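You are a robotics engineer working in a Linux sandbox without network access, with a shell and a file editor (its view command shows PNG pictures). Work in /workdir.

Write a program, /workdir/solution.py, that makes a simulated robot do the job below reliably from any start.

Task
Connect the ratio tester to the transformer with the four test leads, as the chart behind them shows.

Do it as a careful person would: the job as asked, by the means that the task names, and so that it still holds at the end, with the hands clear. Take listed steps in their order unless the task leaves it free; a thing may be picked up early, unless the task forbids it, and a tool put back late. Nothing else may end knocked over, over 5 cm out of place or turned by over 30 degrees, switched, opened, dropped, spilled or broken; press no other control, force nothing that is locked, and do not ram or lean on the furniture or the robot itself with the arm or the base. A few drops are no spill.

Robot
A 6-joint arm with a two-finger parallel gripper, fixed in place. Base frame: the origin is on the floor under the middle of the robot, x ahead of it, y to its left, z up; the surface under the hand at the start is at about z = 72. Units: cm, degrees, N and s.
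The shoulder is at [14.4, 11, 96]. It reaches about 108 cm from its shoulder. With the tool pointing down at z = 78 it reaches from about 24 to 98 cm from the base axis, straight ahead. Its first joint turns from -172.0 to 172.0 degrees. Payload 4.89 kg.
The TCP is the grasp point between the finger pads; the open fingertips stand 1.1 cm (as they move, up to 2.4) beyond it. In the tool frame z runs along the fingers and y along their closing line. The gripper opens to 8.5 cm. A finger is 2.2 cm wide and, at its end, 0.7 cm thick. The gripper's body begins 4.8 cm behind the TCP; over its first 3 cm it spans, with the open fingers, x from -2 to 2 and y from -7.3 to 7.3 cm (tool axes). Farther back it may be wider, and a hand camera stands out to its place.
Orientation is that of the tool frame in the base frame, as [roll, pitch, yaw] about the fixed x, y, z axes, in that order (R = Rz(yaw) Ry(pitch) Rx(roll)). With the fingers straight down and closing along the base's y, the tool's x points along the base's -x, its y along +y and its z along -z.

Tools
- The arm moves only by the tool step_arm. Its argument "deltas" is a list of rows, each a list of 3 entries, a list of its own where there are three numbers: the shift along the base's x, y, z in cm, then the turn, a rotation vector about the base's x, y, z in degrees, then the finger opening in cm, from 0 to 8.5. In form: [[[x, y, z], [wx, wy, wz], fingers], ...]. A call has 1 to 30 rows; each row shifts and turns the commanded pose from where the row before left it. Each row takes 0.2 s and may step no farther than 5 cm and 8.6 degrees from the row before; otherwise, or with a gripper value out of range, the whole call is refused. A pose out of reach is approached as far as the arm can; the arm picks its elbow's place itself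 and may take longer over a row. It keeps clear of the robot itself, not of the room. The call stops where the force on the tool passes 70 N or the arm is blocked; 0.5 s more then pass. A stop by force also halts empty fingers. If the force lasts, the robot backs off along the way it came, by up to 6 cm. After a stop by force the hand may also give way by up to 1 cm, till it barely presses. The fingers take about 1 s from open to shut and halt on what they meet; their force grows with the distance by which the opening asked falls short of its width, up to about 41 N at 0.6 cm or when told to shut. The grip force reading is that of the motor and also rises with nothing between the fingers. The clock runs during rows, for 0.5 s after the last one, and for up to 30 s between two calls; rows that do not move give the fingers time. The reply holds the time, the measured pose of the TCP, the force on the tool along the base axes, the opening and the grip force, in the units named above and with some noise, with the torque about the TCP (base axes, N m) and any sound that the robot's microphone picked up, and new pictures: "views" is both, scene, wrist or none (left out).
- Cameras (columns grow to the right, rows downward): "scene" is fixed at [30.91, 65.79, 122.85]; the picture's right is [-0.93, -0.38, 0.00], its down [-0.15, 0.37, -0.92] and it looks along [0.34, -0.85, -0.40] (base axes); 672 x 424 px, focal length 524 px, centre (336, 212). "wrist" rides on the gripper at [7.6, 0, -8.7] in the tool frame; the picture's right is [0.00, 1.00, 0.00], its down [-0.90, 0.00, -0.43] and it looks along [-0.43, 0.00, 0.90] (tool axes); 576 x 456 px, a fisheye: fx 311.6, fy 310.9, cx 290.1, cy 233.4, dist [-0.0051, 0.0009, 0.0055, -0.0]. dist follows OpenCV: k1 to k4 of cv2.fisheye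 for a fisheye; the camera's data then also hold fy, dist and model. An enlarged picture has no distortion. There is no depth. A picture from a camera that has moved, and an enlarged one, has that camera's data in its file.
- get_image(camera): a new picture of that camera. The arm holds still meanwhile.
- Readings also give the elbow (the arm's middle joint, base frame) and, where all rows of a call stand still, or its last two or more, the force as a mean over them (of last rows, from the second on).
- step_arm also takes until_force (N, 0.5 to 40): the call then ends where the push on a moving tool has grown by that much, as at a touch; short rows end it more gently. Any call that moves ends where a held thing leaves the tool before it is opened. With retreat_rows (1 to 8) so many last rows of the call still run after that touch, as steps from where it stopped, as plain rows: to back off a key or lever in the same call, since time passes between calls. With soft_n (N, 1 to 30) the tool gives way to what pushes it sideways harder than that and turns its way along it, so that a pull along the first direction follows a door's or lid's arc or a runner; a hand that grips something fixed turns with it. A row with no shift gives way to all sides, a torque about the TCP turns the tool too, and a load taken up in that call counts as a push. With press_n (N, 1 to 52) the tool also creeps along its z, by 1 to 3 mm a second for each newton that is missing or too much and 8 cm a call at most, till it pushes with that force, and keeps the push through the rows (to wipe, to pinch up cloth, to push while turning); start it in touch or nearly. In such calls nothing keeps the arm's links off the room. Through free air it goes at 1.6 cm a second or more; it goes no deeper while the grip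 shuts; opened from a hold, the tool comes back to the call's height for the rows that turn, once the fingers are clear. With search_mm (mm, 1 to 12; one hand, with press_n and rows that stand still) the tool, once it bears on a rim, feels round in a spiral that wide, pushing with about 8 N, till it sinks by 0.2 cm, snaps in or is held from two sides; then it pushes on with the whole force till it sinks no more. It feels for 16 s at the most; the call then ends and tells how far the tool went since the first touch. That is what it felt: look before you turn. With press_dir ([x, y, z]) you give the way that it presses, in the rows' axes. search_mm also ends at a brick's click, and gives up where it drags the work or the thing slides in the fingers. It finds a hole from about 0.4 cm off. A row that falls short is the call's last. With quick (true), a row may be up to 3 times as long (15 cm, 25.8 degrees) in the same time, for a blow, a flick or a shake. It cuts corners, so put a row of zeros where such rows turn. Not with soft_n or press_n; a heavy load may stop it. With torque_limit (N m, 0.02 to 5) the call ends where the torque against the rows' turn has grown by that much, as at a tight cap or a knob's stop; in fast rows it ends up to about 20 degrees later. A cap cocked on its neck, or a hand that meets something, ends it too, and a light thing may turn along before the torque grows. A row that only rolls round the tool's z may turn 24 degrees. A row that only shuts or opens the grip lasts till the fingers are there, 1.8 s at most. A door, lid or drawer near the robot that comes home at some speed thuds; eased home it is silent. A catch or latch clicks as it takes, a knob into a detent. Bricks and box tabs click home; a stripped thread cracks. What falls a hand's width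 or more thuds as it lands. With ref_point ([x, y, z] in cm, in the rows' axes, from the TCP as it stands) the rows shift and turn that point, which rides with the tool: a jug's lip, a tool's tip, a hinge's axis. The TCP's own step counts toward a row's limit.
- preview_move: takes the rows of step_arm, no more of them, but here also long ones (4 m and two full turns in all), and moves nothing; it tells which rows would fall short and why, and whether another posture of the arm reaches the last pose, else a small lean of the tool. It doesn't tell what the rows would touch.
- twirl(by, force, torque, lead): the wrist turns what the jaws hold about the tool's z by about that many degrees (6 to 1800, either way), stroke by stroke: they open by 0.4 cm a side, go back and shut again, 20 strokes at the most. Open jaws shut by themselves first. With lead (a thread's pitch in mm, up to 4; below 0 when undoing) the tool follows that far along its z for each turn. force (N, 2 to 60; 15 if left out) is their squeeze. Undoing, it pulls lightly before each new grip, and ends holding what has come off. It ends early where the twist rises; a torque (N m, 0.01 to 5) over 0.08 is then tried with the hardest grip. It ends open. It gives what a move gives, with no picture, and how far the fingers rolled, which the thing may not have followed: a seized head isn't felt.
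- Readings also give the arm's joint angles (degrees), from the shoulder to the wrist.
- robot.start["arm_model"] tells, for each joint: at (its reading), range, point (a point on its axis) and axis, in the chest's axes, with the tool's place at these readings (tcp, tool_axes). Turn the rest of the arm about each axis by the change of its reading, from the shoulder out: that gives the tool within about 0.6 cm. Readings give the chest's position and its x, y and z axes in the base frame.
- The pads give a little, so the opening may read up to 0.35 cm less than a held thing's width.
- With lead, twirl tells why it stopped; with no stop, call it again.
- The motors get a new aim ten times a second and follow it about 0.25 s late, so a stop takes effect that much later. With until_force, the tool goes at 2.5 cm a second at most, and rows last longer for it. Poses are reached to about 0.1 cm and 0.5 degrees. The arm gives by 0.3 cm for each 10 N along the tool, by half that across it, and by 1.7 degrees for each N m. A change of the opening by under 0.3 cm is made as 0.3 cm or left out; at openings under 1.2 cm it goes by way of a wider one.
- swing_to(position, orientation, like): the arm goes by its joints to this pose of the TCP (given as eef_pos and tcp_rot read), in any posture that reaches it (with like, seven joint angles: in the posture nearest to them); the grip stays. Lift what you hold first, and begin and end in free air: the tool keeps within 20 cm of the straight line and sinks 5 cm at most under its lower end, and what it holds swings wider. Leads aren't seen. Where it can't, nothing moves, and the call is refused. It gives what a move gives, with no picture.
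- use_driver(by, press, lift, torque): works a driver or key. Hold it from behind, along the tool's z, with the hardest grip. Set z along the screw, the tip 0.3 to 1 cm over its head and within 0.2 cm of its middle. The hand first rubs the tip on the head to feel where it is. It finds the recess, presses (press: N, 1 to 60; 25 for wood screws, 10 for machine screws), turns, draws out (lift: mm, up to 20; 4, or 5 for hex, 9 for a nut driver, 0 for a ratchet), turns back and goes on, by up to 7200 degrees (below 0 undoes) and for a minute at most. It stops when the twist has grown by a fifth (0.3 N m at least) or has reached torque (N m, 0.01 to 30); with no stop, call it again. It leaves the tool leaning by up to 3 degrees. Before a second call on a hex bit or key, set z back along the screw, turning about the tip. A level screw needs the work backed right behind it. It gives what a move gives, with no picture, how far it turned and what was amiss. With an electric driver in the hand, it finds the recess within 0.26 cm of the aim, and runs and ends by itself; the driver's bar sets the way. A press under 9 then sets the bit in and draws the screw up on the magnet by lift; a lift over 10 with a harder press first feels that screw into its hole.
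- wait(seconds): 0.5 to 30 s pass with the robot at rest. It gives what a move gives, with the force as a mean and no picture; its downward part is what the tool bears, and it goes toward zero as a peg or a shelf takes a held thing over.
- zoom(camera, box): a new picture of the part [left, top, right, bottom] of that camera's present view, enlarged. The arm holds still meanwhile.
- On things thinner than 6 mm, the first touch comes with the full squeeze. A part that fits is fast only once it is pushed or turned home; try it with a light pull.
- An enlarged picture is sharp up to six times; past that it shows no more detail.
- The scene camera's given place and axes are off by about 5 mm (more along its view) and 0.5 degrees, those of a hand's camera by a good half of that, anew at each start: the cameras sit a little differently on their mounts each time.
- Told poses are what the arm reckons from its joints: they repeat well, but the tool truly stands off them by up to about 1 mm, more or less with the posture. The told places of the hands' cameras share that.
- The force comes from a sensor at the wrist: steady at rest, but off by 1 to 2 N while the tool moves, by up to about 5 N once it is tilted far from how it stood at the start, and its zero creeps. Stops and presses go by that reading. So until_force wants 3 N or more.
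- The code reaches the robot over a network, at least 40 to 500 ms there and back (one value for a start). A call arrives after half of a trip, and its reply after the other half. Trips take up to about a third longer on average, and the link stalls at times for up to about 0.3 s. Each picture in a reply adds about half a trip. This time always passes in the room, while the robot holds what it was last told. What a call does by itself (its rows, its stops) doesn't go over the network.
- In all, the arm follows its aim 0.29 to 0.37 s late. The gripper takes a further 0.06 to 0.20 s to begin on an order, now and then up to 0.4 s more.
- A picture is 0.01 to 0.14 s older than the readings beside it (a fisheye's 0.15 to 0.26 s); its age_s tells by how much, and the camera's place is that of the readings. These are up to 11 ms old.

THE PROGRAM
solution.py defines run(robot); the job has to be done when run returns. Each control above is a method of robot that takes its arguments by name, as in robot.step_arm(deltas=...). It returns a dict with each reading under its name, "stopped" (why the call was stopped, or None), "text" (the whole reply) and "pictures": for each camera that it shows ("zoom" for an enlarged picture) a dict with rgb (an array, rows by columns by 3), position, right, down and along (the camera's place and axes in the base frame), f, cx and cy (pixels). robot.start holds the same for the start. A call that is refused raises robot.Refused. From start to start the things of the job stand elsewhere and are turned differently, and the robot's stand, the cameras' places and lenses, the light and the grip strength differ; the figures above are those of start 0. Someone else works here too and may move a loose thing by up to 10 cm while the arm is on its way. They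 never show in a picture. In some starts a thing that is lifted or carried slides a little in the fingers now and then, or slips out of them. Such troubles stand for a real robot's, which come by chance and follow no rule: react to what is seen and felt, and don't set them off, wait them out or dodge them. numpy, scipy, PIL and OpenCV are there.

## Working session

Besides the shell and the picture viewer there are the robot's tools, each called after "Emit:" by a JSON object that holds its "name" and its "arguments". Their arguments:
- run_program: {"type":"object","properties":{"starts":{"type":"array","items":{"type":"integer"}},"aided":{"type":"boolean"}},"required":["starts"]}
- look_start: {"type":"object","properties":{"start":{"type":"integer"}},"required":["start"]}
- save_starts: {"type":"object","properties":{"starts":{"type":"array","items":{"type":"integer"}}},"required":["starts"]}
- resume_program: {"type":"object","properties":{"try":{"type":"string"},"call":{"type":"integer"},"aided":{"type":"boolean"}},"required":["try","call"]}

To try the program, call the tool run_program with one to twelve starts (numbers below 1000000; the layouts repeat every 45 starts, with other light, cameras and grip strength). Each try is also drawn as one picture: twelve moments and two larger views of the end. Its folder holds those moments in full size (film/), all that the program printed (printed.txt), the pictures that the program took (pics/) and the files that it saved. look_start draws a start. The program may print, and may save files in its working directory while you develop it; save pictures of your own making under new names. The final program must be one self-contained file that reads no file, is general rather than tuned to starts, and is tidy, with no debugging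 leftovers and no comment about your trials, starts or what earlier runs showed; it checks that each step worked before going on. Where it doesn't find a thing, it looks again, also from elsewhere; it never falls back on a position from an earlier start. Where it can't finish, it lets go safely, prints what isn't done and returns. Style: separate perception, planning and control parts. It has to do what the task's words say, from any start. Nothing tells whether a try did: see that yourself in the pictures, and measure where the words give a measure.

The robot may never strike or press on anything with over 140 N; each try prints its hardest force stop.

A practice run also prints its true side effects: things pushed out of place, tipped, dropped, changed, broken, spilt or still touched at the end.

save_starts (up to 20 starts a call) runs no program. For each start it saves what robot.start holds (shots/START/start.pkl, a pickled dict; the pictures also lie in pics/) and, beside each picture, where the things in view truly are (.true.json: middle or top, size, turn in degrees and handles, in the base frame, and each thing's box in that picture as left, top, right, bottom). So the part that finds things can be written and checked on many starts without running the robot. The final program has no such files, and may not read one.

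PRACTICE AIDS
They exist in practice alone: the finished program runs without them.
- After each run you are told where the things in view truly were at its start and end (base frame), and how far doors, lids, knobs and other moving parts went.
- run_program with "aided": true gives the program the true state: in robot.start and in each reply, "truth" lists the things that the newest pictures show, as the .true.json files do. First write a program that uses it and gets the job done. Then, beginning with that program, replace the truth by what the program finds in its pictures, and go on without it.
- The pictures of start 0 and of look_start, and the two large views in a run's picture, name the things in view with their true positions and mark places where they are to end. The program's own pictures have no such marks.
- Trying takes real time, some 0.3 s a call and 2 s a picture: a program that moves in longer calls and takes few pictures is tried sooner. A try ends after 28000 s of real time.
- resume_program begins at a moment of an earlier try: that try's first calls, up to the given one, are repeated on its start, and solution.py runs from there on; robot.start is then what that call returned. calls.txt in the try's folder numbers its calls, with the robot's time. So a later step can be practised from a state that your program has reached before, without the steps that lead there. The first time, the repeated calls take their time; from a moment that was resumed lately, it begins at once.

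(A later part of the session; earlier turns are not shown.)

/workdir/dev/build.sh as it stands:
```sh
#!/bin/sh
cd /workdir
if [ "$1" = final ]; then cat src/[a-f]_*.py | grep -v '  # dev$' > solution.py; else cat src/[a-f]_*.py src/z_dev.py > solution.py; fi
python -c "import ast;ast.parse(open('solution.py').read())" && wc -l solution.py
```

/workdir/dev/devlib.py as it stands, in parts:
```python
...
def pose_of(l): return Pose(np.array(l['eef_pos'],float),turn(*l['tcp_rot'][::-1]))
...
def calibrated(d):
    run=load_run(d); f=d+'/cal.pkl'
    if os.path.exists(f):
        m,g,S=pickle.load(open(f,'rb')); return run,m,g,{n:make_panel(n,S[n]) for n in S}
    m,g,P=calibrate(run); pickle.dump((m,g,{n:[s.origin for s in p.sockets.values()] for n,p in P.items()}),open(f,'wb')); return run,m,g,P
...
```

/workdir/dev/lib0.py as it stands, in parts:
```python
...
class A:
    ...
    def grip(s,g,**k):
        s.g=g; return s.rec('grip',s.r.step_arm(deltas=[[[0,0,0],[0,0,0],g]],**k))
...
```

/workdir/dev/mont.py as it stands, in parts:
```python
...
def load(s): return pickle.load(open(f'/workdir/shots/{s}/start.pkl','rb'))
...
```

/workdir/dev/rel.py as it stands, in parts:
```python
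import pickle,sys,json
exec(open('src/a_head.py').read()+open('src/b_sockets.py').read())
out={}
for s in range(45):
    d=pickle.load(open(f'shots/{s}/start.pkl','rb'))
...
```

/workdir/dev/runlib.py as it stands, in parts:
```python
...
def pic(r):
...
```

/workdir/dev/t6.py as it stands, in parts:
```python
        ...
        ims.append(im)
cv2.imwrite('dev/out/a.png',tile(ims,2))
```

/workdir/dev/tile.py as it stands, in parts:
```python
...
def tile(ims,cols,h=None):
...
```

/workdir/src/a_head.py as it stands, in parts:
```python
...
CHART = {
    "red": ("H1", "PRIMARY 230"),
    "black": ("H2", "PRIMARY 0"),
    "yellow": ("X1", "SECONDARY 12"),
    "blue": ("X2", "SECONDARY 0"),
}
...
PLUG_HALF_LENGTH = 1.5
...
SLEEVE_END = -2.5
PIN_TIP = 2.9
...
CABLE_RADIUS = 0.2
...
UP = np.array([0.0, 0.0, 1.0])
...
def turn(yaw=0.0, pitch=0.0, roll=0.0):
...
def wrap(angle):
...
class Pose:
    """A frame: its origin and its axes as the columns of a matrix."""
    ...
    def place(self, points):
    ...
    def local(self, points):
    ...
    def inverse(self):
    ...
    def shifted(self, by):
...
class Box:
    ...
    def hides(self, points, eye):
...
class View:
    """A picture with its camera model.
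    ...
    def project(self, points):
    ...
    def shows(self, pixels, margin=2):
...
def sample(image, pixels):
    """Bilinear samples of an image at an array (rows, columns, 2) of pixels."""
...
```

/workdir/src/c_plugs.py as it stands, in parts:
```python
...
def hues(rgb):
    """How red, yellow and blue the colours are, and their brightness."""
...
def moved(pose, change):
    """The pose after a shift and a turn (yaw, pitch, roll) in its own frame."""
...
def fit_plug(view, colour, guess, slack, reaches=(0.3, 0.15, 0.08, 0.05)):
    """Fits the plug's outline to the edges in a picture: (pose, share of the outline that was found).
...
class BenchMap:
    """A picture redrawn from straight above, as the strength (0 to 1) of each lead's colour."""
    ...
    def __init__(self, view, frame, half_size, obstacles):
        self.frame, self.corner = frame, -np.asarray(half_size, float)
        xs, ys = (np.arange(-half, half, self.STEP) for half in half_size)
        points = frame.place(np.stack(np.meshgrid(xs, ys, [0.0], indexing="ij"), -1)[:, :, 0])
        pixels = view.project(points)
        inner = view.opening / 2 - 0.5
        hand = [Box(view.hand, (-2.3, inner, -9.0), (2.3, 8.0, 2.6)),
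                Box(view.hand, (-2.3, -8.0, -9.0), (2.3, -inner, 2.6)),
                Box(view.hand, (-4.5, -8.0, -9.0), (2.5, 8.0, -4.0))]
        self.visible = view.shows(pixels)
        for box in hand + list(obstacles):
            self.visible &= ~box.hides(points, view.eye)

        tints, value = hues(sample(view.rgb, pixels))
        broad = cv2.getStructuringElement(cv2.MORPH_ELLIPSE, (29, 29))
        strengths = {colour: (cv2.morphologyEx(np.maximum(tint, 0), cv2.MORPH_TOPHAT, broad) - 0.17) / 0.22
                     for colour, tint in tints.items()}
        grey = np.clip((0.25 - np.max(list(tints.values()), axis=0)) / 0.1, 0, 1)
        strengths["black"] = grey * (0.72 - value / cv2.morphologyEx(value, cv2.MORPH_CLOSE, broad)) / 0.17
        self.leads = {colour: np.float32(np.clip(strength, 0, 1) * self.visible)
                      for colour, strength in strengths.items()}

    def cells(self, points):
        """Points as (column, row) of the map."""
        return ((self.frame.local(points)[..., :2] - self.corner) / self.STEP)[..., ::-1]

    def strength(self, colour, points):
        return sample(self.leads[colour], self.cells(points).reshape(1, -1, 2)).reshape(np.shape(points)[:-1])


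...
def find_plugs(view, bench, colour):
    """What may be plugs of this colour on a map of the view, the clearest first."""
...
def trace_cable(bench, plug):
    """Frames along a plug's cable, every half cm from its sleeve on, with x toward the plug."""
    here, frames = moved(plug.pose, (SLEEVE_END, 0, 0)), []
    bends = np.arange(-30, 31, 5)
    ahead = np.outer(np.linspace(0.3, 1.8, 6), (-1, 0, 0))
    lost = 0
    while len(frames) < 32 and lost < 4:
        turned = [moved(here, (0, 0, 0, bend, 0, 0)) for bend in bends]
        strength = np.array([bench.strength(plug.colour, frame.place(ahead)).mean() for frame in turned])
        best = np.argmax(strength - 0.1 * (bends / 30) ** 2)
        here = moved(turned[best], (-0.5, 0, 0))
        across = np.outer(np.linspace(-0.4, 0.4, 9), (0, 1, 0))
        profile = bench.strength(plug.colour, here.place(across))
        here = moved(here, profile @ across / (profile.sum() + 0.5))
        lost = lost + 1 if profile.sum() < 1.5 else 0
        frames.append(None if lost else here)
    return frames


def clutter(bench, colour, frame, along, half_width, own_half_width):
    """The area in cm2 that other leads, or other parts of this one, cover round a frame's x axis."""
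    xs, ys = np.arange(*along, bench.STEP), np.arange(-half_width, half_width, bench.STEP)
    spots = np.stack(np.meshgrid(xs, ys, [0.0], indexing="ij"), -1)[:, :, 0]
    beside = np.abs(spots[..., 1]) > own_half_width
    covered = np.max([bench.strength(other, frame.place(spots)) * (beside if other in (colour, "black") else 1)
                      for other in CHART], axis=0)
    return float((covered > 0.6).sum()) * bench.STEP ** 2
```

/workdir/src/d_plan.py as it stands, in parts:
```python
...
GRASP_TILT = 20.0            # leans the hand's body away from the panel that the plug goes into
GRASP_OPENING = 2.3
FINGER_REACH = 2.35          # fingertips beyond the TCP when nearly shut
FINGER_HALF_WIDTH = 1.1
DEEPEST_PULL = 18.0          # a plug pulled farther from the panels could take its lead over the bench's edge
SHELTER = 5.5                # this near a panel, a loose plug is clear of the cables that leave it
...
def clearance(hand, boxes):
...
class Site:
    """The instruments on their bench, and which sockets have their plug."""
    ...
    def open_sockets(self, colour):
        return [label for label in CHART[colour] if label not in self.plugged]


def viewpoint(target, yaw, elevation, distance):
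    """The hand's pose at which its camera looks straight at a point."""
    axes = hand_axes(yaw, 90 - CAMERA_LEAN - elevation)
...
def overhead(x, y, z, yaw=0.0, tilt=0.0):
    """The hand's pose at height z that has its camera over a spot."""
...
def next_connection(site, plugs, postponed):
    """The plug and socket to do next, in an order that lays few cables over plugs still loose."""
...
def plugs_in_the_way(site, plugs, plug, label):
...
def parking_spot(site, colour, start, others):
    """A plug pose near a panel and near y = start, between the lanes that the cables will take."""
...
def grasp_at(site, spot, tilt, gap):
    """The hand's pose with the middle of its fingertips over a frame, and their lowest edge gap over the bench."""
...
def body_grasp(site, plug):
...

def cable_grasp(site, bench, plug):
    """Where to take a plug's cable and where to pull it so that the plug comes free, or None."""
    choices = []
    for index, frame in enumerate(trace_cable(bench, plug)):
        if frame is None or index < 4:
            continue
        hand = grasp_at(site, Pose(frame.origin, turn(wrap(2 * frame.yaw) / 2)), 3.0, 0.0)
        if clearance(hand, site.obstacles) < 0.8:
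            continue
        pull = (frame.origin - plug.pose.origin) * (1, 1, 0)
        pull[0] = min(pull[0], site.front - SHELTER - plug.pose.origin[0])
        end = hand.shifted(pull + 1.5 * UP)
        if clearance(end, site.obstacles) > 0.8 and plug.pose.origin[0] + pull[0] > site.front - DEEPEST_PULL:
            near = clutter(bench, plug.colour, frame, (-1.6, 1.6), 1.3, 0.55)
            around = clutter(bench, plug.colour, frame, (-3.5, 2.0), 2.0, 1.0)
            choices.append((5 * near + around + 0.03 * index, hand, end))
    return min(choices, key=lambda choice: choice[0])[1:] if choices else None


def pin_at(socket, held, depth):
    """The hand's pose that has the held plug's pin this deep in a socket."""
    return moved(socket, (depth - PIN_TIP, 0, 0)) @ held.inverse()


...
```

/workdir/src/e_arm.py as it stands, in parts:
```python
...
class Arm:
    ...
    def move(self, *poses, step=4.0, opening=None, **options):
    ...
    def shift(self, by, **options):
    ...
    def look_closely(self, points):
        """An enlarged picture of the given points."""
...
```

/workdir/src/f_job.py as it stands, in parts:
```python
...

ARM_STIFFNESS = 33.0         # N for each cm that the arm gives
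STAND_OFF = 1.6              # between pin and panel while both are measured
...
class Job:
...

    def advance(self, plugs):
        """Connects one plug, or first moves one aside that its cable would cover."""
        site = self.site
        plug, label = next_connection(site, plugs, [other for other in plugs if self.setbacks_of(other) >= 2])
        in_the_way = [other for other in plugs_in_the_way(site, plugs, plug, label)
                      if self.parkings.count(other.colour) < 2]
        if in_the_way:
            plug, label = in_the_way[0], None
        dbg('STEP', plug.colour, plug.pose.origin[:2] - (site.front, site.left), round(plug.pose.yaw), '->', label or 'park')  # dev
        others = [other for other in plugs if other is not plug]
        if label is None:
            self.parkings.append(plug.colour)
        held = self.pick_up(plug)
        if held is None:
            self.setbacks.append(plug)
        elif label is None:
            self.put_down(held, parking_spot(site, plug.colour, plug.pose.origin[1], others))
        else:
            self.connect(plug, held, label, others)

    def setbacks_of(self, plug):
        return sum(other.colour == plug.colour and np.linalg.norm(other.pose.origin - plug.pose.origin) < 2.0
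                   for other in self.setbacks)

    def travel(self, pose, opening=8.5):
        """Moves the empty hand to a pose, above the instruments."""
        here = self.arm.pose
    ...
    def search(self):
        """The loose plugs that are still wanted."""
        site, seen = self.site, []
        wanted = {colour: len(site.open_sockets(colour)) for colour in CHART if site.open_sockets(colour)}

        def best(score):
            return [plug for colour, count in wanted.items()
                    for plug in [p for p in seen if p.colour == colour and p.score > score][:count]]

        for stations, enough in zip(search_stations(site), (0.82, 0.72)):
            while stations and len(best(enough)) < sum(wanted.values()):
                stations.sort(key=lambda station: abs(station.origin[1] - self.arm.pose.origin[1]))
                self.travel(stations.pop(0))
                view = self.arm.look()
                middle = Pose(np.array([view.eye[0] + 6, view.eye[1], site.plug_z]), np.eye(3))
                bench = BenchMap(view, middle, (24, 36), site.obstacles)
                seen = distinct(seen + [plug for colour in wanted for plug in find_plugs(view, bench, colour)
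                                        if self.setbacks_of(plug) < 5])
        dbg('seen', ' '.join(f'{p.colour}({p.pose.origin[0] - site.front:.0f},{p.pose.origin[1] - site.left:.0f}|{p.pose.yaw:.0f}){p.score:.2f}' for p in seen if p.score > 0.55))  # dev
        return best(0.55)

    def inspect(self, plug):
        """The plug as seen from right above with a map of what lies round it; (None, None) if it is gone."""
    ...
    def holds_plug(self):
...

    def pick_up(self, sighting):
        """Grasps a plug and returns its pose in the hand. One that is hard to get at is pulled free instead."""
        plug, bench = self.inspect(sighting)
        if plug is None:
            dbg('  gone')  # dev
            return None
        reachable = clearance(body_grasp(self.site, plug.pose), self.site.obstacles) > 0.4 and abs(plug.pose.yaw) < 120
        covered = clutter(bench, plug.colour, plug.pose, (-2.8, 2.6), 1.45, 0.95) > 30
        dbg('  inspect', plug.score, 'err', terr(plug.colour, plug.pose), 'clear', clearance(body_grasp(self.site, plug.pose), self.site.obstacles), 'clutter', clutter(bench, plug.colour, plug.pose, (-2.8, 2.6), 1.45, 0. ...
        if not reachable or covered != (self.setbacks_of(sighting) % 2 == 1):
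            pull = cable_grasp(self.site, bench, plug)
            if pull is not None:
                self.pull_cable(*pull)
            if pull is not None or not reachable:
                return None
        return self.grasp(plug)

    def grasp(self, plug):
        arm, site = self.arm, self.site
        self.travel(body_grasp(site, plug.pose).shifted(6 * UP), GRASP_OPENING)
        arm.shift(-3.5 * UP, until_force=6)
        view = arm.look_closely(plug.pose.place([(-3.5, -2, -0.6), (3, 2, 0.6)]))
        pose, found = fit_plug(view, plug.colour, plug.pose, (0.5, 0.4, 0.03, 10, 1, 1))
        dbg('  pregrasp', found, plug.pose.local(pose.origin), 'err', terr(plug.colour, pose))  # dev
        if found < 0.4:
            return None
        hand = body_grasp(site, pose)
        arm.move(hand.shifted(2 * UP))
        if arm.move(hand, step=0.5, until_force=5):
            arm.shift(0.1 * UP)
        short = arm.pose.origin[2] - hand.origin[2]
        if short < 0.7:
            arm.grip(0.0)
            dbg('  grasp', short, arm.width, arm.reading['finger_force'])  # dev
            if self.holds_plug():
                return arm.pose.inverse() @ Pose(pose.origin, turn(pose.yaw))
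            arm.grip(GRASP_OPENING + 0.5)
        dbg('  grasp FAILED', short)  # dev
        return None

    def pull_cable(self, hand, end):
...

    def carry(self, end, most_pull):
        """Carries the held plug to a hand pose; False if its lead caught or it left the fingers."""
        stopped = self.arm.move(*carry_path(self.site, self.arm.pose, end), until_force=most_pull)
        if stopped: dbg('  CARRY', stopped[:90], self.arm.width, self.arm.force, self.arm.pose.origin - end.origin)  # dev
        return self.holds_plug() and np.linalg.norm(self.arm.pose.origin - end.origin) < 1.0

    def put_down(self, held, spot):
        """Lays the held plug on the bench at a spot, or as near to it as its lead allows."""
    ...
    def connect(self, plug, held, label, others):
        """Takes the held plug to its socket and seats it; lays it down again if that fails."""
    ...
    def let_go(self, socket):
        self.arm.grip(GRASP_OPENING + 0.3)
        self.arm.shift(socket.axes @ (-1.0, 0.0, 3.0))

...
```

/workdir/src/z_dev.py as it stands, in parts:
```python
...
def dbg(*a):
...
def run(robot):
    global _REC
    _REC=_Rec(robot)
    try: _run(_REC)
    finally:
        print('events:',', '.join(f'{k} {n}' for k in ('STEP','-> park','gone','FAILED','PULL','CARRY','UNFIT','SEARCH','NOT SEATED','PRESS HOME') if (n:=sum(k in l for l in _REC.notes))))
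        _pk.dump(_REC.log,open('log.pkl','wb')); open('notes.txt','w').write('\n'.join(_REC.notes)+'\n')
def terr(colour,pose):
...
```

```bash
cd /workdir && python dev/rel.py && python dev/t_plan.py
```

```text
0 H1 73.5,6 r(-3,12|-15) r(-6,1|-15) k(-11,-9|-4) k(-12,-20|-4) y(-11,-24|-4) y(-12,-35|-4) b(-15,-45|-8) b(-16,-56|-8)
1 H1 73.5,-9 r(-4,-2|-10) k(-8,-9|-1) r(-6,-14|-9) k(-8,-20|-1) y(-7,-28|12) y(-5,-39|12) b(-11,-49|12) b(-9,-60|12)
2 H1 73.5,6 r(-10,10|18) r(-7,-1|18) k(-10,-10|18) k(-6,-21|18) y(-17,-26|29) y(-12,-37|26) b(-12,-42|-17) b(-14,-53|-14)
3 H1 63.5,-4 r(-10,13|22) r(-6,3|22) k(-8,-7|5) k(-7,-18|5) y(-8,-27|-12) y(-10,-38|-12) b(-10,-50|23) b(-5,-61|23)
4 H1 63.5,10 r(-11,7|21) r(-7,-4|24) k(-8,-9|-26) k(-12,-19|-21) y(-11,-25|-16) y(-14,-36|-16) b(-8,-41|-29) b(-13,-50|-24)
5 H1 73.5,6 r(-4,14|-6) r(-5,2|-6) k(-5,-8|3) k(-4,-19|3) y(-11,-24|1) y(-10,-35|1) b(-14,-42|-2) b(-14,-54|-2)
6 ?
7 H1 68.5,1 r(-4,12|-17) r(-7,2|-17) k(-9,-11|-24) k(-14,-21|-24) y(-8,-28|4) y(-8,-39|4) b(-5,-46|-31) b(-11,-55|-32)
8 H1 68.5,1 r(-8,9|-8) r(-10,-2|-8) k(-9,-8|13) k(-6,-19|13) y(-7,-25|9) y(-5,-36|9) b(-10,-44|16) b(-7,-55|16)
9 H1 73.5,-4 r(-9,10|-14) r(-11,-1|-14) k(-11,-10|25) y(-7,-15|3) k(-6,-20|24) y(-7,-26|4) b(-8,-52|25) b(-4,-62|25)
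10 H1 73.5,-9 r(-6,13|1) r(-6,2|1) k(-6,-6|-6) k(-7,-17|-6) y(-11,-28|20) b(-8,-34|-12) y(-8,-39|20) b(-11,-45|-12)
11 H1 73.5,-9 r(-7,10|-6) r(-8,-1|-9) k(-8,-8|-17) k(-11,-18|-16) y(-10,-26|-19) y(-14,-36|-19) b(-9,-48|-9) b(-11,-59|-9)
12 H1 73.5,-10 r(-11,7|13) r(-8,-4|13) k(-6,-9|12) y(-13,-18|5) k(-4,-20|12) y(-12,-30|5) b(-6,-48|3) b(-5,-59|3)
13 H1 68.5,11 r(-2,22|-16) r(-5,11|-16) k(-8,-7|-25) k(-13,-18|-25) y(-5,-26|-14) y(-8,-37|-14) b(-8,-49|17) b(-4,-60|17)
14 H1 73.5,11 r(-4,17|-12) r(-7,6|-12) k(-5,-8|-17) k(-8,-19|-17) y(-6,-29|-6) y(-8,-40|-6) b(-4,-48|4) b(-4,-60|4)
15 H1 63.5,3 r(3,18|15) r(6,7|15) k(-8,-13|1) y(-18,-17|3) k(-8,-24|1) y(-18,-28|3) b(-6,-52|-36) b(-12,-61|-36)
16 H1 58.5,-4 r(-6,16|34) r(0,7|34) k(-8,-7|3) k(-8,-18|2) y(-4,-22|-4) y(-4,-33|-3) b(-10,-48|-16) b(-13,-59|-16)
17 H1 63.5,11 r(-9,8|-1) r(-9,-3|-1) k(-5,-10|6) k(-4,-21|6) y(-13,-27|2) y(-12,-38|-4) b(-9,-43|-24) b(-14,-53|-24)
18 H1 68.5,6 r(-1,18|4) r(-0,7|4) k(-12,-8|9) k(-12,-19|4) y(-9,-25|3) y(-9,-37|0) b(-9,-44|-2) b(-9,-55|-2)
19 H1 68.5,-8 r(-8,4|-12) r(-10,-7|-12) k(-8,-13|-14) k(-11,-24|-14) y(-7,-29|2) y(-6,-40|2) b(-13,-44|15) b(-10,-55|15)
20 H1 73.5,-7 r(1,23|-22) r(-3,13|-22) k(-6,-8|10) k(-4,-19|10) y(-11,-23|-4) y(-12,-34|-3) b(-9,-46|-19) b(-12,-57|-19)
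21 H1 63.5,1 r(-6,17|1) r(-6,6|1) k(-10,-8|-3) k(-10,-19|-2) y(-6,-26|-30) y(-12,-35|-30) b(-7,-49|12) b(-4,-60|12)
22 H1 68.5,1 r(-4,9|-36) r(-11,-1|-36) k(-6,-10|-7) k(-8,-21|-7) y(-12,-25|9) y(-12,-36|10) b(-9,-47|-21) b(-13,-57|-22)
23 H1 68.5,1 r(-1,21|28) r(4,11|28) k(-7,-13|-18) k(-10,-23|-18) y(-9,-31|10) y(-7,-42|10) b(-12,-49|7) b(-10,-59|2)
24 H1 58.5,-10 r(-10,13|-5) r(-11,2|-5) k(-5,-5|-11) k(-7,-16|-11) y(-10,-30|-5) y(-11,-41|-5) b(-9,-45|-6) b(-10,-56|-6)
25 ?
26 H1 73.5,1 r(-1,18|3) r(0,7|3) k(-5,-9|-34) k(-11,-18|-34) y(-11,-25|-16) y(-14,-36|-16) b(-12,-45|-20) b(-16,-55|-20)
27 H1 68.5,6 r(-10,12|17) r(-7,1|17) k(-12,-7|31) k(-6,-17|31) y(-12,-27|15) y(-10,-38|15) b(-10,-46|14) b(-7,-57|14)
28 H1 73.5,1 r(-3,10|-27) r(-8,-0|-27) k(-9,-5|3) k(-8,-16|3) y(-10,-29|18) y(-7,-40|13) b(-5,-51|-9) b(-8,-61|-13)
29 H1 73.5,6 r(8,21|-28) r(3,11|-28) k(-9,2|15) k(-6,-9|15) y(-12,-30|9) y(-10,-41|9) b(-15,-44|-8) b(-16,-55|-6)
30 H1 68.5,2 r(-9,9|-10) r(-11,-2|-10) k(-8,-7|13) k(-6,-18|14) y(-10,-26|-28) y(-15,-36|-29) b(-12,-44|26) b(-7,-54|26)
31 H1 58.5,-10 r(-5,-1|1) k(-8,-8|4) r(-5,-12|-2) k(-8,-19|4) y(-5,-27|-14) b(-8,-34|-25) y(-8,-38|-10) b(-13,-44|-28)
32 H1 63.5,6 r(-6,5|-19) r(-10,-6|-19) k(-12,-11|14) k(-9,-22|14) y(-5,-30|-5) y(-6,-41|-5) b(-9,-49|20) b(-5,-59|20)
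33 H1 73.5,-4 r(4,20|3) r(5,9|3) k(-5,-12|-30) k(-11,-22|-30) y(-12,-29|25) b(-18,-37|-16) y(-9,-40|23) b(-21,-48|-15)
34 ?
35 H1 58.5,6 r(-9,6|9) r(-7,-5|9) k(-9,-11|7) k(-8,-22|7) y(-7,-28|11) y(-5,-39|11) b(-12,-42|-28) b(-17,-52|-28)
36 H1 73.5,6 r(-6,12|-35) r(-12,3|-35) k(-11,-11|25) k(-6,-21|27) y(-13,-23|7) y(-13,-34|3) b(-7,-47|-28) b(-12,-57|-28)
37 H1 63.5,2 r(-3,8|-39) r(-10,-0|-39) k(-5,-9|-3) k(-5,-21|-3) y(-12,-27|-26) y(-17,-37|-29) b(-10,-50|10) b(-8,-61|10)
38 H1 63.5,11 r(-4,6|-20) r(-8,-4|-20) k(-10,-11|-9) k(-11,-22|-9) y(-10,-29|-3) y(-11,-40|-3) b(-6,-48|3) b(-5,-59|3)
39 H1 68.5,-4 r(6,18|-35) r(-0,9|-35) k(-13,-10|18) k(-10,-21|18) y(-16,-26|26) y(-11,-36|24) b(-6,-44|-21) b(-11,-55|-23)
40 H1 63.5,-0 r(-4,14|-35) r(-11,5|-35) k(-12,-10|9) y(-10,-14|-11) k(-10,-21|11) y(-13,-24|-11) b(-5,-40|-13) b(-7,-51|-13)
41 H1 63.5,1 r(-10,9|-19) r(-15,2|-10) k(-9,-7|-13) k(-14,-17|-24) y(-8,-25|7) y(-7,-36|7) b(-13,-42|12) b(-11,-53|12)
42 H1 73.5,11 r(-11,-2|15) k(-6,-9|-3) r(-8,-13|17) k(-5,-20|-1) y(-6,-31|-29) b(-5,-37|1) y(-11,-41|-27) b(-5,-48|1)
43 H1 68.5,-9 r(-0,18|33) k(-9,-0|5) k(-8,-12|5) y(-6,-30|3) y(-6,-41|4) b(-9,-45|-26) b(-14,-55|-28)
44 H1 68.5,1 r(-7,15|-11) r(-10,4|-11) k(-10,-5|-20) k(-14,-16|-20) y(-5,-24|-15) y(-8,-35|-15) b(-11,-46|20) b(-7,-56|20)
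0 r1>H1 k-9>H2 [y-24>-24] k-20>P0 b-45>S0 y-35>S12 y-24>X1 r12>P230 b-56>X2 
1 r-2>H1 [y-28>-32] k-9>H2 k-20>P0 b-49>S0 y-39>S12 r-14>P230 y-32>X1 b-60>X2 
2 r-1>H1 k-10>H2 b-42>S0 y-37>S12 y-26>X1 k-21>P0 r10>P230 b-53>X2 
3 r3>H1 k-7>H2 [y-27>-24] k-18>P0 y-38>S12 y-24>X1 r13>P230 b-50>S0 b-61>X2 
4 r-4>H1 [y-25>-24] k-9>H2 k-19>P0 b-41>S0 y-36>S12 y-24>X1 r7>P230 b-50>X2 
5 r2>H1 k-8>H2 b-42>S0 y-35>S12 y-24>X1 k-19>P0 r14>P230 b-54>X2 
7 r2>H1 [b-46>-51] y-39>S12 b-51>S0 [y-28>-32] k-11>H2 k-21>P0 y-32>X1 r12>P230 b-55>X2 
8 r-2>H1 k-8>H2 b-44>S0 y-37>S12 y-25>X1 k-19>P0 r9>P230 b-55>X2 
9 r-1>H1 k-10>H2 y-15>X1 y-26>S12 k-21>P0 r10>P230 b-52>S0 b-62>X2 
10 [y-28>-24] r2>H1 k-6>H2 k-17>P0 b-45>S0 y-39>S12 y-24>X1 b-34>X2 r13>P230 
11 r-1>H1 b-48>S0 [y-26>-24] k-8>H2 k-18>P0 y-36>S12 y-24>X1 r10>P230 b-59>X2 
12 r-4>H1 k-9>H2 y-18>X1 b-48>S0 y-30>S12 k-20>P0 r7>P230 b-59>X2 
13 r11>H1 b-49>S0 y-36>S12 [y-26>-24] k-7>H2 k-18>P0 y-24>X1 r22>P230 b-60>X2 
14 r6>H1 k-8>H2 [y-29>-32] [b-48>-51] k-19>P0 y-40>S12 y-32>X1 r17>P230 b-51>S0 b-60>X2 
15 r7>H1 k-13>H2 y-17>X1 y-28>S12 k-24>P0 r18>P230 b-52>S0 b-61>X2 ['red0.0']
16 k-7>H2 k-18>P0 y-21>X1 b-48>S0 y-33>S12 b-59>X2 r6>H1 r16>P230 ['red0.0']
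17 r-3>H1 k-10>H2 b-43>S0 y-38>S12 y-27>X1 k-22>P0 r8>P230 b-53>X2 
18 r7>H1 k-8>H2 b-44>S0 [y-25>-24] k-19>P0 y-37>S12 y-24>X1 r18>P230 b-55>X2 ['red0.0']
19 r-7>H1 [y-29>-32] k-13>H2 k-24>P0 [b-44>-51] y-40>S12 y-32>X1 r4>P230 b-51>S0 b-55>X2 
20 r13>H1 k-8>H2 b-46>S0 y-34>S12 y-23>X1 k-19>P0 r23>P230 b-57>X2 
21 r6>H1 k-7>H2 b-49>S0 y-35>S12 [k-19>-19] y-25>X1 k-19>P0 r17>P230 b-60>X2 
22 k-10>H2 [y-25>-32] r-0>H1 k-21>P0 b-47>S0 y-36>S12 y-32>X1 r9>P230 b-57>X2 
23 r11>H1 k-13>H2 [b-49>-51] k-23>P0 y-42>S12 y-31>X1 r20>P230 b-51>S0 b-59>X2 ['red0.0']
24 r2>H1 k-5>H2 [y-30>-32] [b-45>-51] k-16>P0 y-41>S12 y-32>X1 r13>P230 b-51>S0 b-56>X2 
26 r7>H1 k-9>H2 b-45>S0 [y-25>-24] k-18>P0 y-36>S12 y-24>X1 r18>P230 b-55>X2 ['red0.0']
27 r1>H1 k-7>H2 b-46>S0 y-38>S12 y-27>X1 k-17>P0 r12>P230 b-57>X2 
28 r-0>H1 k-5>H2 [y-29>-32] k-16>P0 y-40>S12 y-32>X1 r10>P230 b-50>S0 b-61>X2 
29 k-9>H2 [b-44>-51] y-41>S12 y-30>X1 k2>P0 r11>H1 r21>P230 b-51>S0 b-55>X2 
30 r-2>H1 k-7>H2 b-44>S0 y-35>S12 y-25>X1 k-18>P0 r9>P230 b-54>X2 
31 k-8>H2 b-43>S0 [y-27>-24] r-1>H1 k-19>P0 b-34>X2 y-38>S12 r-12>P230 y-24>X1 
32 r-6>H1 k-11>H2 [y-30>-32] k-22>P0 [b-49>-51] y-41>S12 b-51>S0 y-32>X1 r5>P230 b-59>X2 
33 r9>H1 k-12>H2 [y-29>-32] k-22>P0 [b-48>-51] y-40>S12 b-51>S0 y-32>X1 b-37>X2 r20>P230 ['red0.0']
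35 r-5>H1 k-11>H2 [y-28>-32] k-22>P0 b-42>S0 y-39>S12 y-32>X1 r6>P230 b-52>X2 
36 k-11>H2 b-47>S0 y-34>S12 y-23>X1 r3>H1 k-21>P0 r12>P230 b-57>X2 
37 r-0>H1 k-9>H2 y-37>S12 y-27>X1 k-21>P0 r8>P230 b-50>S0 b-61>X2 
38 r-4>H1 k-11>H2 [b-48>-51] y-40>S12 b-51>S0 [y-29>-32] k-22>P0 y-32>X1 r6>P230 b-59>X2 
39 r9>H1 k-10>H2 [y-26>-32] k-21>P0 b-44>S0 y-36>S12 y-32>X1 r18>P230 b-55>X2 
40 k-10>H2 y-14>X1 b-40>S0 y-24>S12 r5>H1 k-21>P0 r14>P230 b-51>X2 
41 r2>H1 [y-25>-24] k-17>P0 b-42>S0 y-36>S12 y-24>X1 b-53>X2 k-7>H2 r9>P230 
42 r-2>H1 k-9>H2 [b-48>-51] y-41>S12 b-37>S0 r-13>P230 y-31>X1 k-20>P0 b-51>X2 
43 k-12>H2 [b-45>-51] y-41>S12 y-30>X1 k-0>P0 r18>H1 b-51>S0 b-55>X2 
44 r4>H1 k-5>H2 k-16>P0 b-46>S0 y-35>S12 y-24>X1 r15>P230 b-56>X2 
```

```bash
cd /workdir && cat > dev/t7.py <<'E'
from devlib import *
d=sys.argv[1]
run,m,g,P=calibrated(d); site=Site(list(P.values())); ims=[]
idx=[int(a) for a in sys.argv[2:]]
for i,n,k,r,l in run:
    if i in idx:
        v=View(pic(r),m,g,pose_of(l),l['width'])
        fr=Pose(np.array([v.eye[0],v.eye[1],site.plug_z]),np.eye(3))
        xs,ys=(np.arange(-h,h,.1) for h in (10,9)); pts=fr.place(np.stack(np.meshgrid(xs,ys,[0.],indexing='ij'),-1)[:,:,0])
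        rgb=sample(v.rgb,v.project(pts)); t,val=hues(rgb)
        el=lambda n:cv2.getStructuringElement(cv2.MORPH_ELLIPSE,(n,n))
        ratio=val/cv2.morphologyEx(val,cv2.MORPH_CLOSE,el(29))
        grey=np.max(list(t.values()),0)<0.2
        c=cv2.applyColorMap(np.uint8(np.clip(ratio,0,1)*255//25.6*28),cv2.COLORMAP_JET); c[~grey]=255
        im=cv2.resize(np.hstack([np.clip(rgb,0,255).astype(np.uint8)[:,:,::-1],c]),None,fx=2,fy=2,interpolation=cv2.INTER_NEAREST); cv2.putText(im,str(i),(3,16),0,.6,(0,255,255),2); ims.append(im)
        print(i,np.percentile(val,[0.2,1,50,90]),np.histogram(ratio[grey],np.arange(0,0.81,.1))[0])
cv2.imwrite('dev/out/a.png',tile(ims[:12],2))
E
python dev/t7.py runs/014_start43 63 162 214 196
```

```text
63 [ 39.47  42.05 160.33 185.68] [   0    0  844  296  419  178  552 1286]
162 [ 38.76  41.27 161.77 185.42] [   0    0 1021  498  442  215  628 1085]
196 [ 68.94  81.91 150.92 200.77] [   0    0    0   11  230  447 1116 2206]
214 [ 86.95  92.45 162.5  180.35] [   0    0    0    0   20  196 1056 1765]
```

View /workdir/dev/out/a.png

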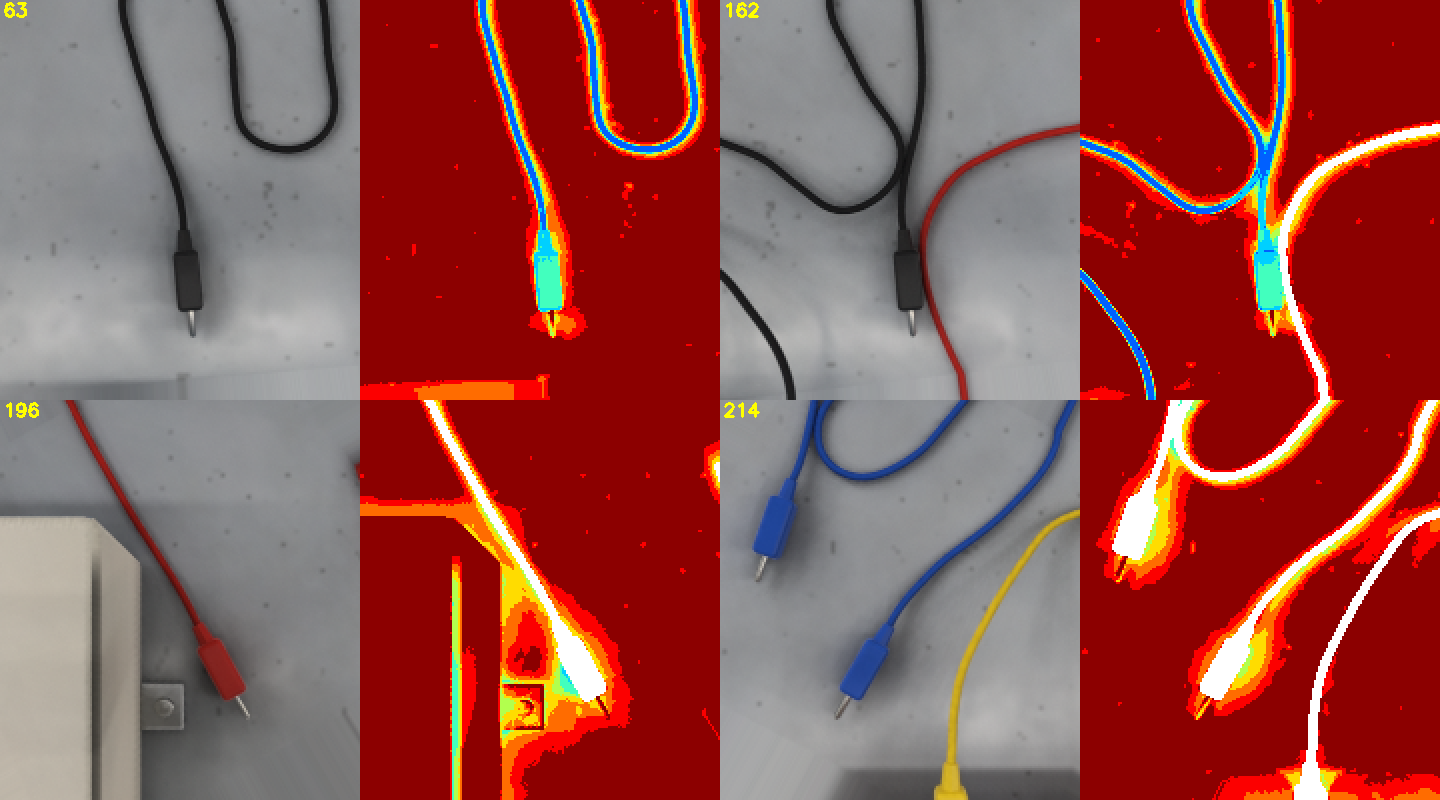

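```bash
cd /workdir && python - <<'E'
import re
def sub(f,a,b):
    s=open(f).read(); assert s.count(a)==1,(f,a,s.count(a)); open(f,'w').write(s.replace(a,b))
f='src/c_plugs.py'
sub(f,'''        strengths["black"] = grey * (0.72 - value / cv2.morphologyEx(value, cv2.MORPH_CLOSE, broad)) / 0.17
        self.leads = {colour: np.float32(np.clip(strength, 0, 1) * self.visible)
                      for colour, strength in strengths.items()}
''','''        brightness = value / cv2.morphologyEx(value, cv2.MORPH_CLOSE, broad)
        strengths["black"] = grey * (0.72 - brightness) / 0.17
        self.leads = {colour: np.float32(np.clip(strength, 0, 1) * visible) for colour, strength in strengths.items()}

        # A black cable differs from a shadow in being both very dark and narrow.
        narrow = value / cv2.morphologyEx(value, cv2.MORPH_CLOSE, cv2.getStructuringElement(cv2.MORPH_ELLIPSE, (13, 13)))
        cable = np.clip(np.minimum(0.58 - brightness, 0.78 - narrow) / 0.15, 0, 1)
        self.cables = dict(self.leads, black=np.float32(self.leads["black"] * cable))
''')
sub(f,'''        self.visible = view.shows(pixels)
        for box in hand + list(obstacles):
            self.visible &= ~box.hides(points, view.eye)
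''','''        visible = view.shows(pixels)
        for box in hand + list(obstacles):
            visible &= ~box.hides(points, view.eye)
''')
sub(f,'''    def cells(self, points):
        """Points as (column, row) of the map."""
        return ((self.frame.local(points)[..., :2] - self.corner) / self.STEP)[..., ::-1]

    def strength(self, colour, points):
        return sample(self.leads[colour], self.cells(points).reshape(1, -1, 2)).reshape(np.shape(points)[:-1])
''','''    def cable(self, colour, points):
        """How strongly a cable of this colour shows at the points."""
        cells = ((self.frame.local(points)[..., :2] - self.corner) / self.STEP)[..., ::-1]
        return sample(self.cables[colour], cells.reshape(1, -1, 2)).reshape(np.shape(points)[:-1])
''')
s=open(f).read().replace('bench.strength(','bench.cable(').replace('len(frames) < 32','len(frames) < 40')
i=s.index('def clutter(')
s=s[:i]+'''def clutter(bench, colours, frame, along, across):
    """The area in cm2 that cables of these colours cover in a rectangle of a frame."""
    xs, ys = np.arange(*along, bench.STEP), np.arange(*across, bench.STEP)
    spots = frame.place(np.stack(np.meshgrid(xs, ys, [0.0], indexing="ij"), -1)[:, :, 0])
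    return float((np.max([bench.cable(colour, spots) for colour in colours], axis=0) > 0.6).sum()) * bench.STEP ** 2


def clutter_beside(bench, frame, along, inner, outer):
    return sum(clutter(bench, CHART, frame, along, across) for across in ((inner, outer), (-outer, -inner)))


def is_crossed(bench, plug):
    """Whether a cable lies over the plug's body or pin."""
    along = (-PLUG_HALF_LENGTH, PIN_TIP)
    foreign = [colour for colour in CHART if colour != plug.colour]
    return (clutter(bench, foreign, plug.pose, (-PLUG_HALF_LENGTH, PLUG_HALF_LENGTH), (-0.4, 0.4)) > 0.12
            or any(min(clutter(bench, [colour], plug.pose, along, across) for across in ((0.95, 1.45), (-1.45, -0.95))) > 0.08
                   for colour in CHART))
'''
open(f,'w').write(s)

f='src/d_plan.py'
s=open(f).read()
i=s.index('def cable_grasp('); j=s.index('def pin_at(')
s=s[:i]+'''def within_reach(site, plug):
    return abs(plug.yaw) < 120 and clearance(body_grasp(site, plug), site.obstacles) > 0.4


def combing_start(site, plug):
    """A hand pose ahead of the plug's body, from where the open fingers can push a cable back off it."""
    starts = [body_grasp(site, moved(plug, (ahead, 0, 0))) for ahead in (3.6, 2.8, 2.0, 1.2)]
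    return next((start for start in starts if clearance(start, site.obstacles) > 0.4), body_grasp(site, plug))


def cable_grasp(site, bench, plug):
    """Where to take a plug's cable and where to pull it so that the plug trails out into the open, or None."""
    goal = min(plug.pose.origin[0] - 4.0, site.front - SHELTER + 1.0)
    choices = []
    for index, frame in enumerate(trace_cable(bench, plug)):
        if frame is None or index < 4:
            continue
        length = 0.5 * index - SLEEVE_END
        pull = np.array([max(goal - length, site.front - DEEPEST_PULL), plug.pose.origin[1], 0.0]) - frame.origin
        pull[2] = 1.5
        crowding = (5 * clutter_beside(bench, frame, (-1.6, 1.6), 0.55, 1.3)
                    + clutter_beside(bench, frame, (-3.5, 2.0), 1.0, 2.0))
        for skew, tilt in itertools.product((0, -20, 20), (3, 15)):
            hand = grasp_at(site, Pose(frame.origin, turn(wrap(2 * frame.yaw) / 2 + skew)), tilt, 0.0)
            end = hand.shifted(pull)
            if pull[0] < -3 and min(clearance(hand, site.obstacles), clearance(end, site.obstacles)) > 0.8:
                choices.append((crowding + 0.03 * index + 0.01 * abs(skew) + 0.03 * tilt, hand, end))
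    return min(choices, key=lambda choice: choice[0])[1:] if choices else None


'''+s[j:]
s=s.replace("DEEPEST_PULL = 18.0          # a plug pulled farther from the panels could take its lead over the bench's edge","DEEPEST_PULL = 21.0          # a cable pulled farther from the panels could slide over the bench's edge")
s=s.replace("GRASP_OPENING = 2.3\n","GRASP_OPENING = 2.1\n")
s=s.replace('''        return [label for label in CHART[colour] if label not in self.plugged]
''','''        return [label for label in CHART[colour] if label not in self.plugged]

    def on_bench(self, point):
        return self.front - 32 < point[0] < self.front + 22 and self.right - 28 < point[1] < self.left + 38
''')
open(f,'w').write(s)

f='src/f_job.py'
s=open(f).read()
i=s.index('    def advance('); j=s.index('    def setbacks_of(')
s=s[:i]+'''    def advance(self, plugs):
        """Takes one step: frees a plug that is out of reach, moves one out of a cable's way, or connects one."""
        site = self.site
        for plug in plugs:
            if not within_reach(site, plug.pose) and self.setbacks_of(plug) < 2:
                dbg('STEP', plug.colour, plug.pose.origin[:2] - (site.front, site.left), round(plug.pose.yaw), '-> free')  # dev
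                self.setbacks.append(plug)
                self.pull_free(plug)
                return
        plug, label = next_connection(site, plugs, [other for other in plugs if self.setbacks_of(other) >= 2])
        in_the_way = [other for other in plugs_in_the_way(site, plugs, plug, label)
                      if self.parkings.count(other.colour) < 2]
        if in_the_way:
            plug, label = in_the_way[0], None
            self.parkings.append(plug.colour)
        dbg('STEP', plug.colour, plug.pose.origin[:2] - (site.front, site.left), round(plug.pose.yaw), '->', label or 'park')  # dev
        others = [other for other in plugs if other is not plug]
        held = self.pick_up(plug)
        if held is None:
            self.setbacks.append(plug)
        elif label is None:
            self.put_down(held, parking_spot(site, plug.colour, plug.pose.origin[1], others))
        else:
            self.connect(plug, held, label, others)

'''+s[j:]
s=s.replace('''                                        if self.setbacks_of(plug) < 5])''','''                                        if site.on_bench(plug.pose.origin)
                                        and self.setbacks_of(plug) < (6 if plug.score > 0.7 else 2)])''')
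i=s.index('    def pick_up('); j=s.index('    def carry(')
s=s[:i]+'''    def pick_up(self, sighting):
        """Grasps a plug and returns its pose in the hand, or None. After a setback it tries another way."""
        plug, bench = self.inspect(sighting)
        if plug is None:
            dbg('  gone')  # dev
            return None
        dbg('  inspect', plug.score, 'err', terr(plug.colour, plug.pose), 'clear', clearance(body_grasp(self.site, plug.pose), self.site.obstacles), 'beside', clutter_beside(bench, plug.pose, (-1.5, 1.5), 0.9, 1.9), 'CROSSED' if is_crossed(bench, plug) else '')  # dev
        if not within_reach(self.site, plug.pose):
            ways = ["pull"]
        elif is_crossed(bench, plug):
            ways = ["comb", "pull", "straight"]
        else:
            ways = ["straight", "straight", "comb", "pull"]
        way = ways[self.setbacks_of(sighting) % len(ways)]
        if way == "pull":
            self.pull_free(plug)
            return None
        return self.grasp(plug, comb=way == "comb")

    def grasp(self, plug, comb):
        """Takes the plug by its body, from straight above or combing along it from its pin on."""
        arm, site = self.arm, self.site
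        self.travel(body_grasp(site, plug.pose).shifted(6 * UP), GRASP_OPENING + 0.3 * comb)
        arm.shift(-3.5 * UP, until_force=6)
        view = arm.look_closely(plug.pose.place([(-3.5, -2, -0.6), (3, 2, 0.6)]))
        pose, found = fit_plug(view, plug.colour, plug.pose, (0.5, 0.4, 0.03, 10, 1, 1))
        dbg('  pregrasp', found, plug.pose.local(pose.origin), 'err', terr(plug.colour, pose), 'COMB' if comb else '')  # dev
        if found < 0.4:
            return None
        hand = body_grasp(site, pose)
        landing = combing_start(site, pose) if comb else hand
        arm.move(landing.shifted(2 * UP))
        if arm.move(landing, step=0.5, until_force=5):
            arm.shift(0.1 * UP)
        short = arm.pose.origin[2] - hand.origin[2]
        if short < 0.7:
            if comb:
                arm.move(hand.shifted(max(short, 0) * UP), step=0.5, until_force=6)
            arm.grip(0.0)
            dbg('  grasp', short, arm.width, arm.reading['finger_force'])  # dev
            if self.holds_plug():
                return arm.pose.inverse() @ Pose(pose.origin, turn(pose.yaw))
            arm.grip(RELEASE_OPENING)
        dbg('  grasp FAILED', short)  # dev
        return None

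    def pull_free(self, plug):
        """Drags a plug into the open by its cable, if that can be grasped anywhere."""
        arm, site = self.arm, self.site
        x, y, _ = plug.pose.place((-10, 0, 0))
        self.travel(overhead(x, (y + plug.pose.origin[1]) / 2, site.clear_z + 2, 0.0, -8.0))
        view = arm.look_closely(plug.pose.place(list(itertools.product((-22, 3), (-9, 9), (0,)))))
        bench = BenchMap(view, Pose(np.array([x, y, site.bench + CABLE_RADIUS]), np.eye(3)), (16, 16), site.obstacles)
        plugs = [seen for seen in find_plugs(view, bench, plug.colour)
                 if np.linalg.norm(seen.pose.origin - plug.pose.origin) < 2.0]
        pull = cable_grasp(site, bench, plugs[0] if plugs else plug)
        if pull is None:
            dbg('  NO PULL')  # dev
            return
        hand, end = pull
        self.travel(hand.shifted(6 * UP), 1.7)
        arm.move(hand.shifted(1.0 * UP), until_force=6)
        if arm.move(hand.shifted(-0.3 * UP), step=0.2, until_force=4):
            arm.shift(0.12 * UP)
        arm.grip(0.0)
        dbg('  PULL', hand.origin - (site.front, site.left, 0), arm.pose.origin - hand.origin, arm.width, arm.force, end.origin - hand.origin)  # dev
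        if 0.1 < arm.width < 0.6:
            arm.move(arm.pose.shifted(0.8 * UP), end, end.shifted(-1.2 * UP), until_force=7)
            dbg('   pulled', arm.pose.origin - end.origin, arm.width, arm.force)  # dev
        arm.grip(RELEASE_OPENING)

'''+s[j:]
s=s.replace('GRASP_OPENING + 0.5','RELEASE_OPENING').replace('GRASP_OPENING + 0.3)','RELEASE_OPENING)')
s=s.replace('ARM_STIFFNESS = 33.0 ','RELEASE_OPENING = 2.6\nARM_STIFFNESS = 33.0 ')
open(f,'w').write(s)
f='src/z_dev.py'
sub(f,"'PULL','CARRY'","'NO PULL','  PULL','CROSSED','COMB','CARRY'")
E
grep -n "RELEASE_OPENING\|GRASP_OPENING" src/*.py; dev/build.sh; python - <<'E'
import pickle
d=pickle.load(open('/workdir/shots/0/start.pkl','rb'))
for j in d['arm_model']['joints'] if 'joints' in d['arm_model'] else d['arm_model']: print(j)
E
```

```text
src/d_plan.py:8:GRASP_OPENING = 2.1
src/f_job.py:7:RELEASE_OPENING = 2.6
src/f_job.py:185:        self.travel(body_grasp(site, plug.pose).shifted(6 * UP), GRASP_OPENING + 0.3 * comb)
src/f_job.py:205:            arm.grip(RELEASE_OPENING)
src/f_job.py:232:        arm.grip(RELEASE_OPENING)
src/f_job.py:249:        arm.grip(RELEASE_OPENING)
src/f_job.py:314:        self.arm.grip(RELEASE_OPENING)
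src/f_job.py:322:        self.travel(hand.shifted(socket.axes @ (-1.0, 0.0, 4.0)), RELEASE_OPENING)
src/f_job.py:327:        arm.grip(RELEASE_OPENING)
src/f_job.py:339:        arm.grip(max(arm.opening, RELEASE_OPENING))
1279 solution.py
at
range
point
axis
slides
tcp
tool_axes
```

```bash
cd /workdir && sed -i 's/np.array(\[x, y, site.bench + CABLE_RADIUS\])/np.array([x, y, site.plug_z])/' src/f_job.py && dev/build.sh && python - <<'E'
import pickle
d=pickle.load(open('/workdir/shots/0/start.pkl','rb'))
print(d['arm_model']['range'],d['arm_model']['at'])
E
cat > dev/t8.py <<'E'
from devlib import *
d=sys.argv[1]
run,m,g,P=calibrated(d); site=Site(list(P.values()))
notes=open(d+'/notes.txt').read().split('\n')
idx=[int(re.match(r'\[(\d+)\]',l).group(1)) for l in notes if 'inspect' in l]
for i,n,k,r,l in run:
    if i in idx:
        v=View(pic(r),m,g,pose_of(l),l['width'])
        b=BenchMap(v,Pose(np.array([v.eye[0],v.eye[1],site.plug_z]),np.eye(3)),(14,14),site.obstacles)
        for c in CHART:
            for p in find_plugs(v,b,c):
                if p.score>0.7: print(i,c,p.pose.origin-(site.front,site.left,0),round(p.score,2),is_crossed(b,p),round(clutter_beside(b,p.pose,(-1.5,1.5),.9,1.9),2),sum(f is not None for f in trace_cable(b,p)))
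E
python dev/t8.py runs/014_start43 | head -30; python dev/t8.py runs/014_start1
```

```text
1279 solution.py
[[-170.0, 170.0], [-95.0, 112.0], [0.0, 0.0], [2.0, 164.0], [-66.0, 273.0], [-170.0, 170.0], [-175.0, 175.0]] [-37.39, 0.81, 0.0, 102.95, 103.66, 90.06, -37.44]
40 yellow [ -5.65 -40.49  72.65] 0.96 False 0.0 39
40 blue [ -9.03 -44.94  72.66] 0.95 False 0.0 25
63 black [ -8.12 -11.32  72.65] 0.93 False 0.0 25
94 yellow [ -5.53 -40.5   72.65] 0.98 False 0.0 25
94 blue [ -5.6  -50.88  72.65] 0.97 False 0.0 33
128 yellow [ -6.17 -29.26  72.65] 0.97 False 0.0 25
162 black [-9.17 -0.14 72.66] 0.8 False 0.63 26
196 red [ 5.53  8.61 72.66] 0.98 False 0.03 25
205 red [ 5.54  8.55 72.66] 0.98 False 0.0 25
214 blue [-14.24 -55.02  72.66] 0.98 False 0.0 40
214 blue [ -7.19 -50.56  72.65] 0.97 False 0.0 26
248 blue [-14.25 -55.    72.65] 0.97 False 0.0 26
281 red [-0.56 17.92 72.66] 0.97 False 0.0 27
309 red [ 5.52  8.56 72.66] 0.99 False 0.07 25
315 red [ 5.53  8.55 72.66] 0.98 False 0.01 25
321 red [ 5.53  8.55 72.66] 0.98 False 0.05 26
37 red [-4.67 -2.48 72.63] 0.99 False 0.0 25
37 black [-8.04 -8.9  72.63] 0.82 False 0.0 21
37 black [-19.49  -7.18  72.64] 0.73 False 0.97 15
72 red [ -6.65 -13.65  72.63] 0.99 False 0.0 39
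72 black [-8.03 -8.92 72.62] 0.95 False 0.0 25
72 black [-18.99  -7.51  72.64] 0.72 False 0.32 14
106 black [ -8.26 -20.05  72.62] 0.97 False 0.0 26
106 yellow [ -7.43 -28.2   72.63] 0.97 False 0.0 25
126 red [ -6.65 -13.62  72.63] 0.99 False 0.0 30
126 black [ -8.28 -20.07  72.62] 0.94 False 0.0 25
157 blue [-11.29 -48.8   72.62] 0.97 False 0.0 25
185 yellow [ -5.46 -32.25  72.63] 0.99 False 0.0 13
185 yellow [ -5.04 -39.16  72.63] 0.98 False 0.0 24
185 blue [ -0.66 -43.08  72.64] 0.71 False 0.09 40
213 red [ -6.65 -13.63  72.63] 0.99 False 0.0 25
241 yellow [ -5.45 -32.26  72.63] 0.99 False 0.0 25
273 blue [ -8.92 -59.79  72.62] 0.98 False 0.0 40
```

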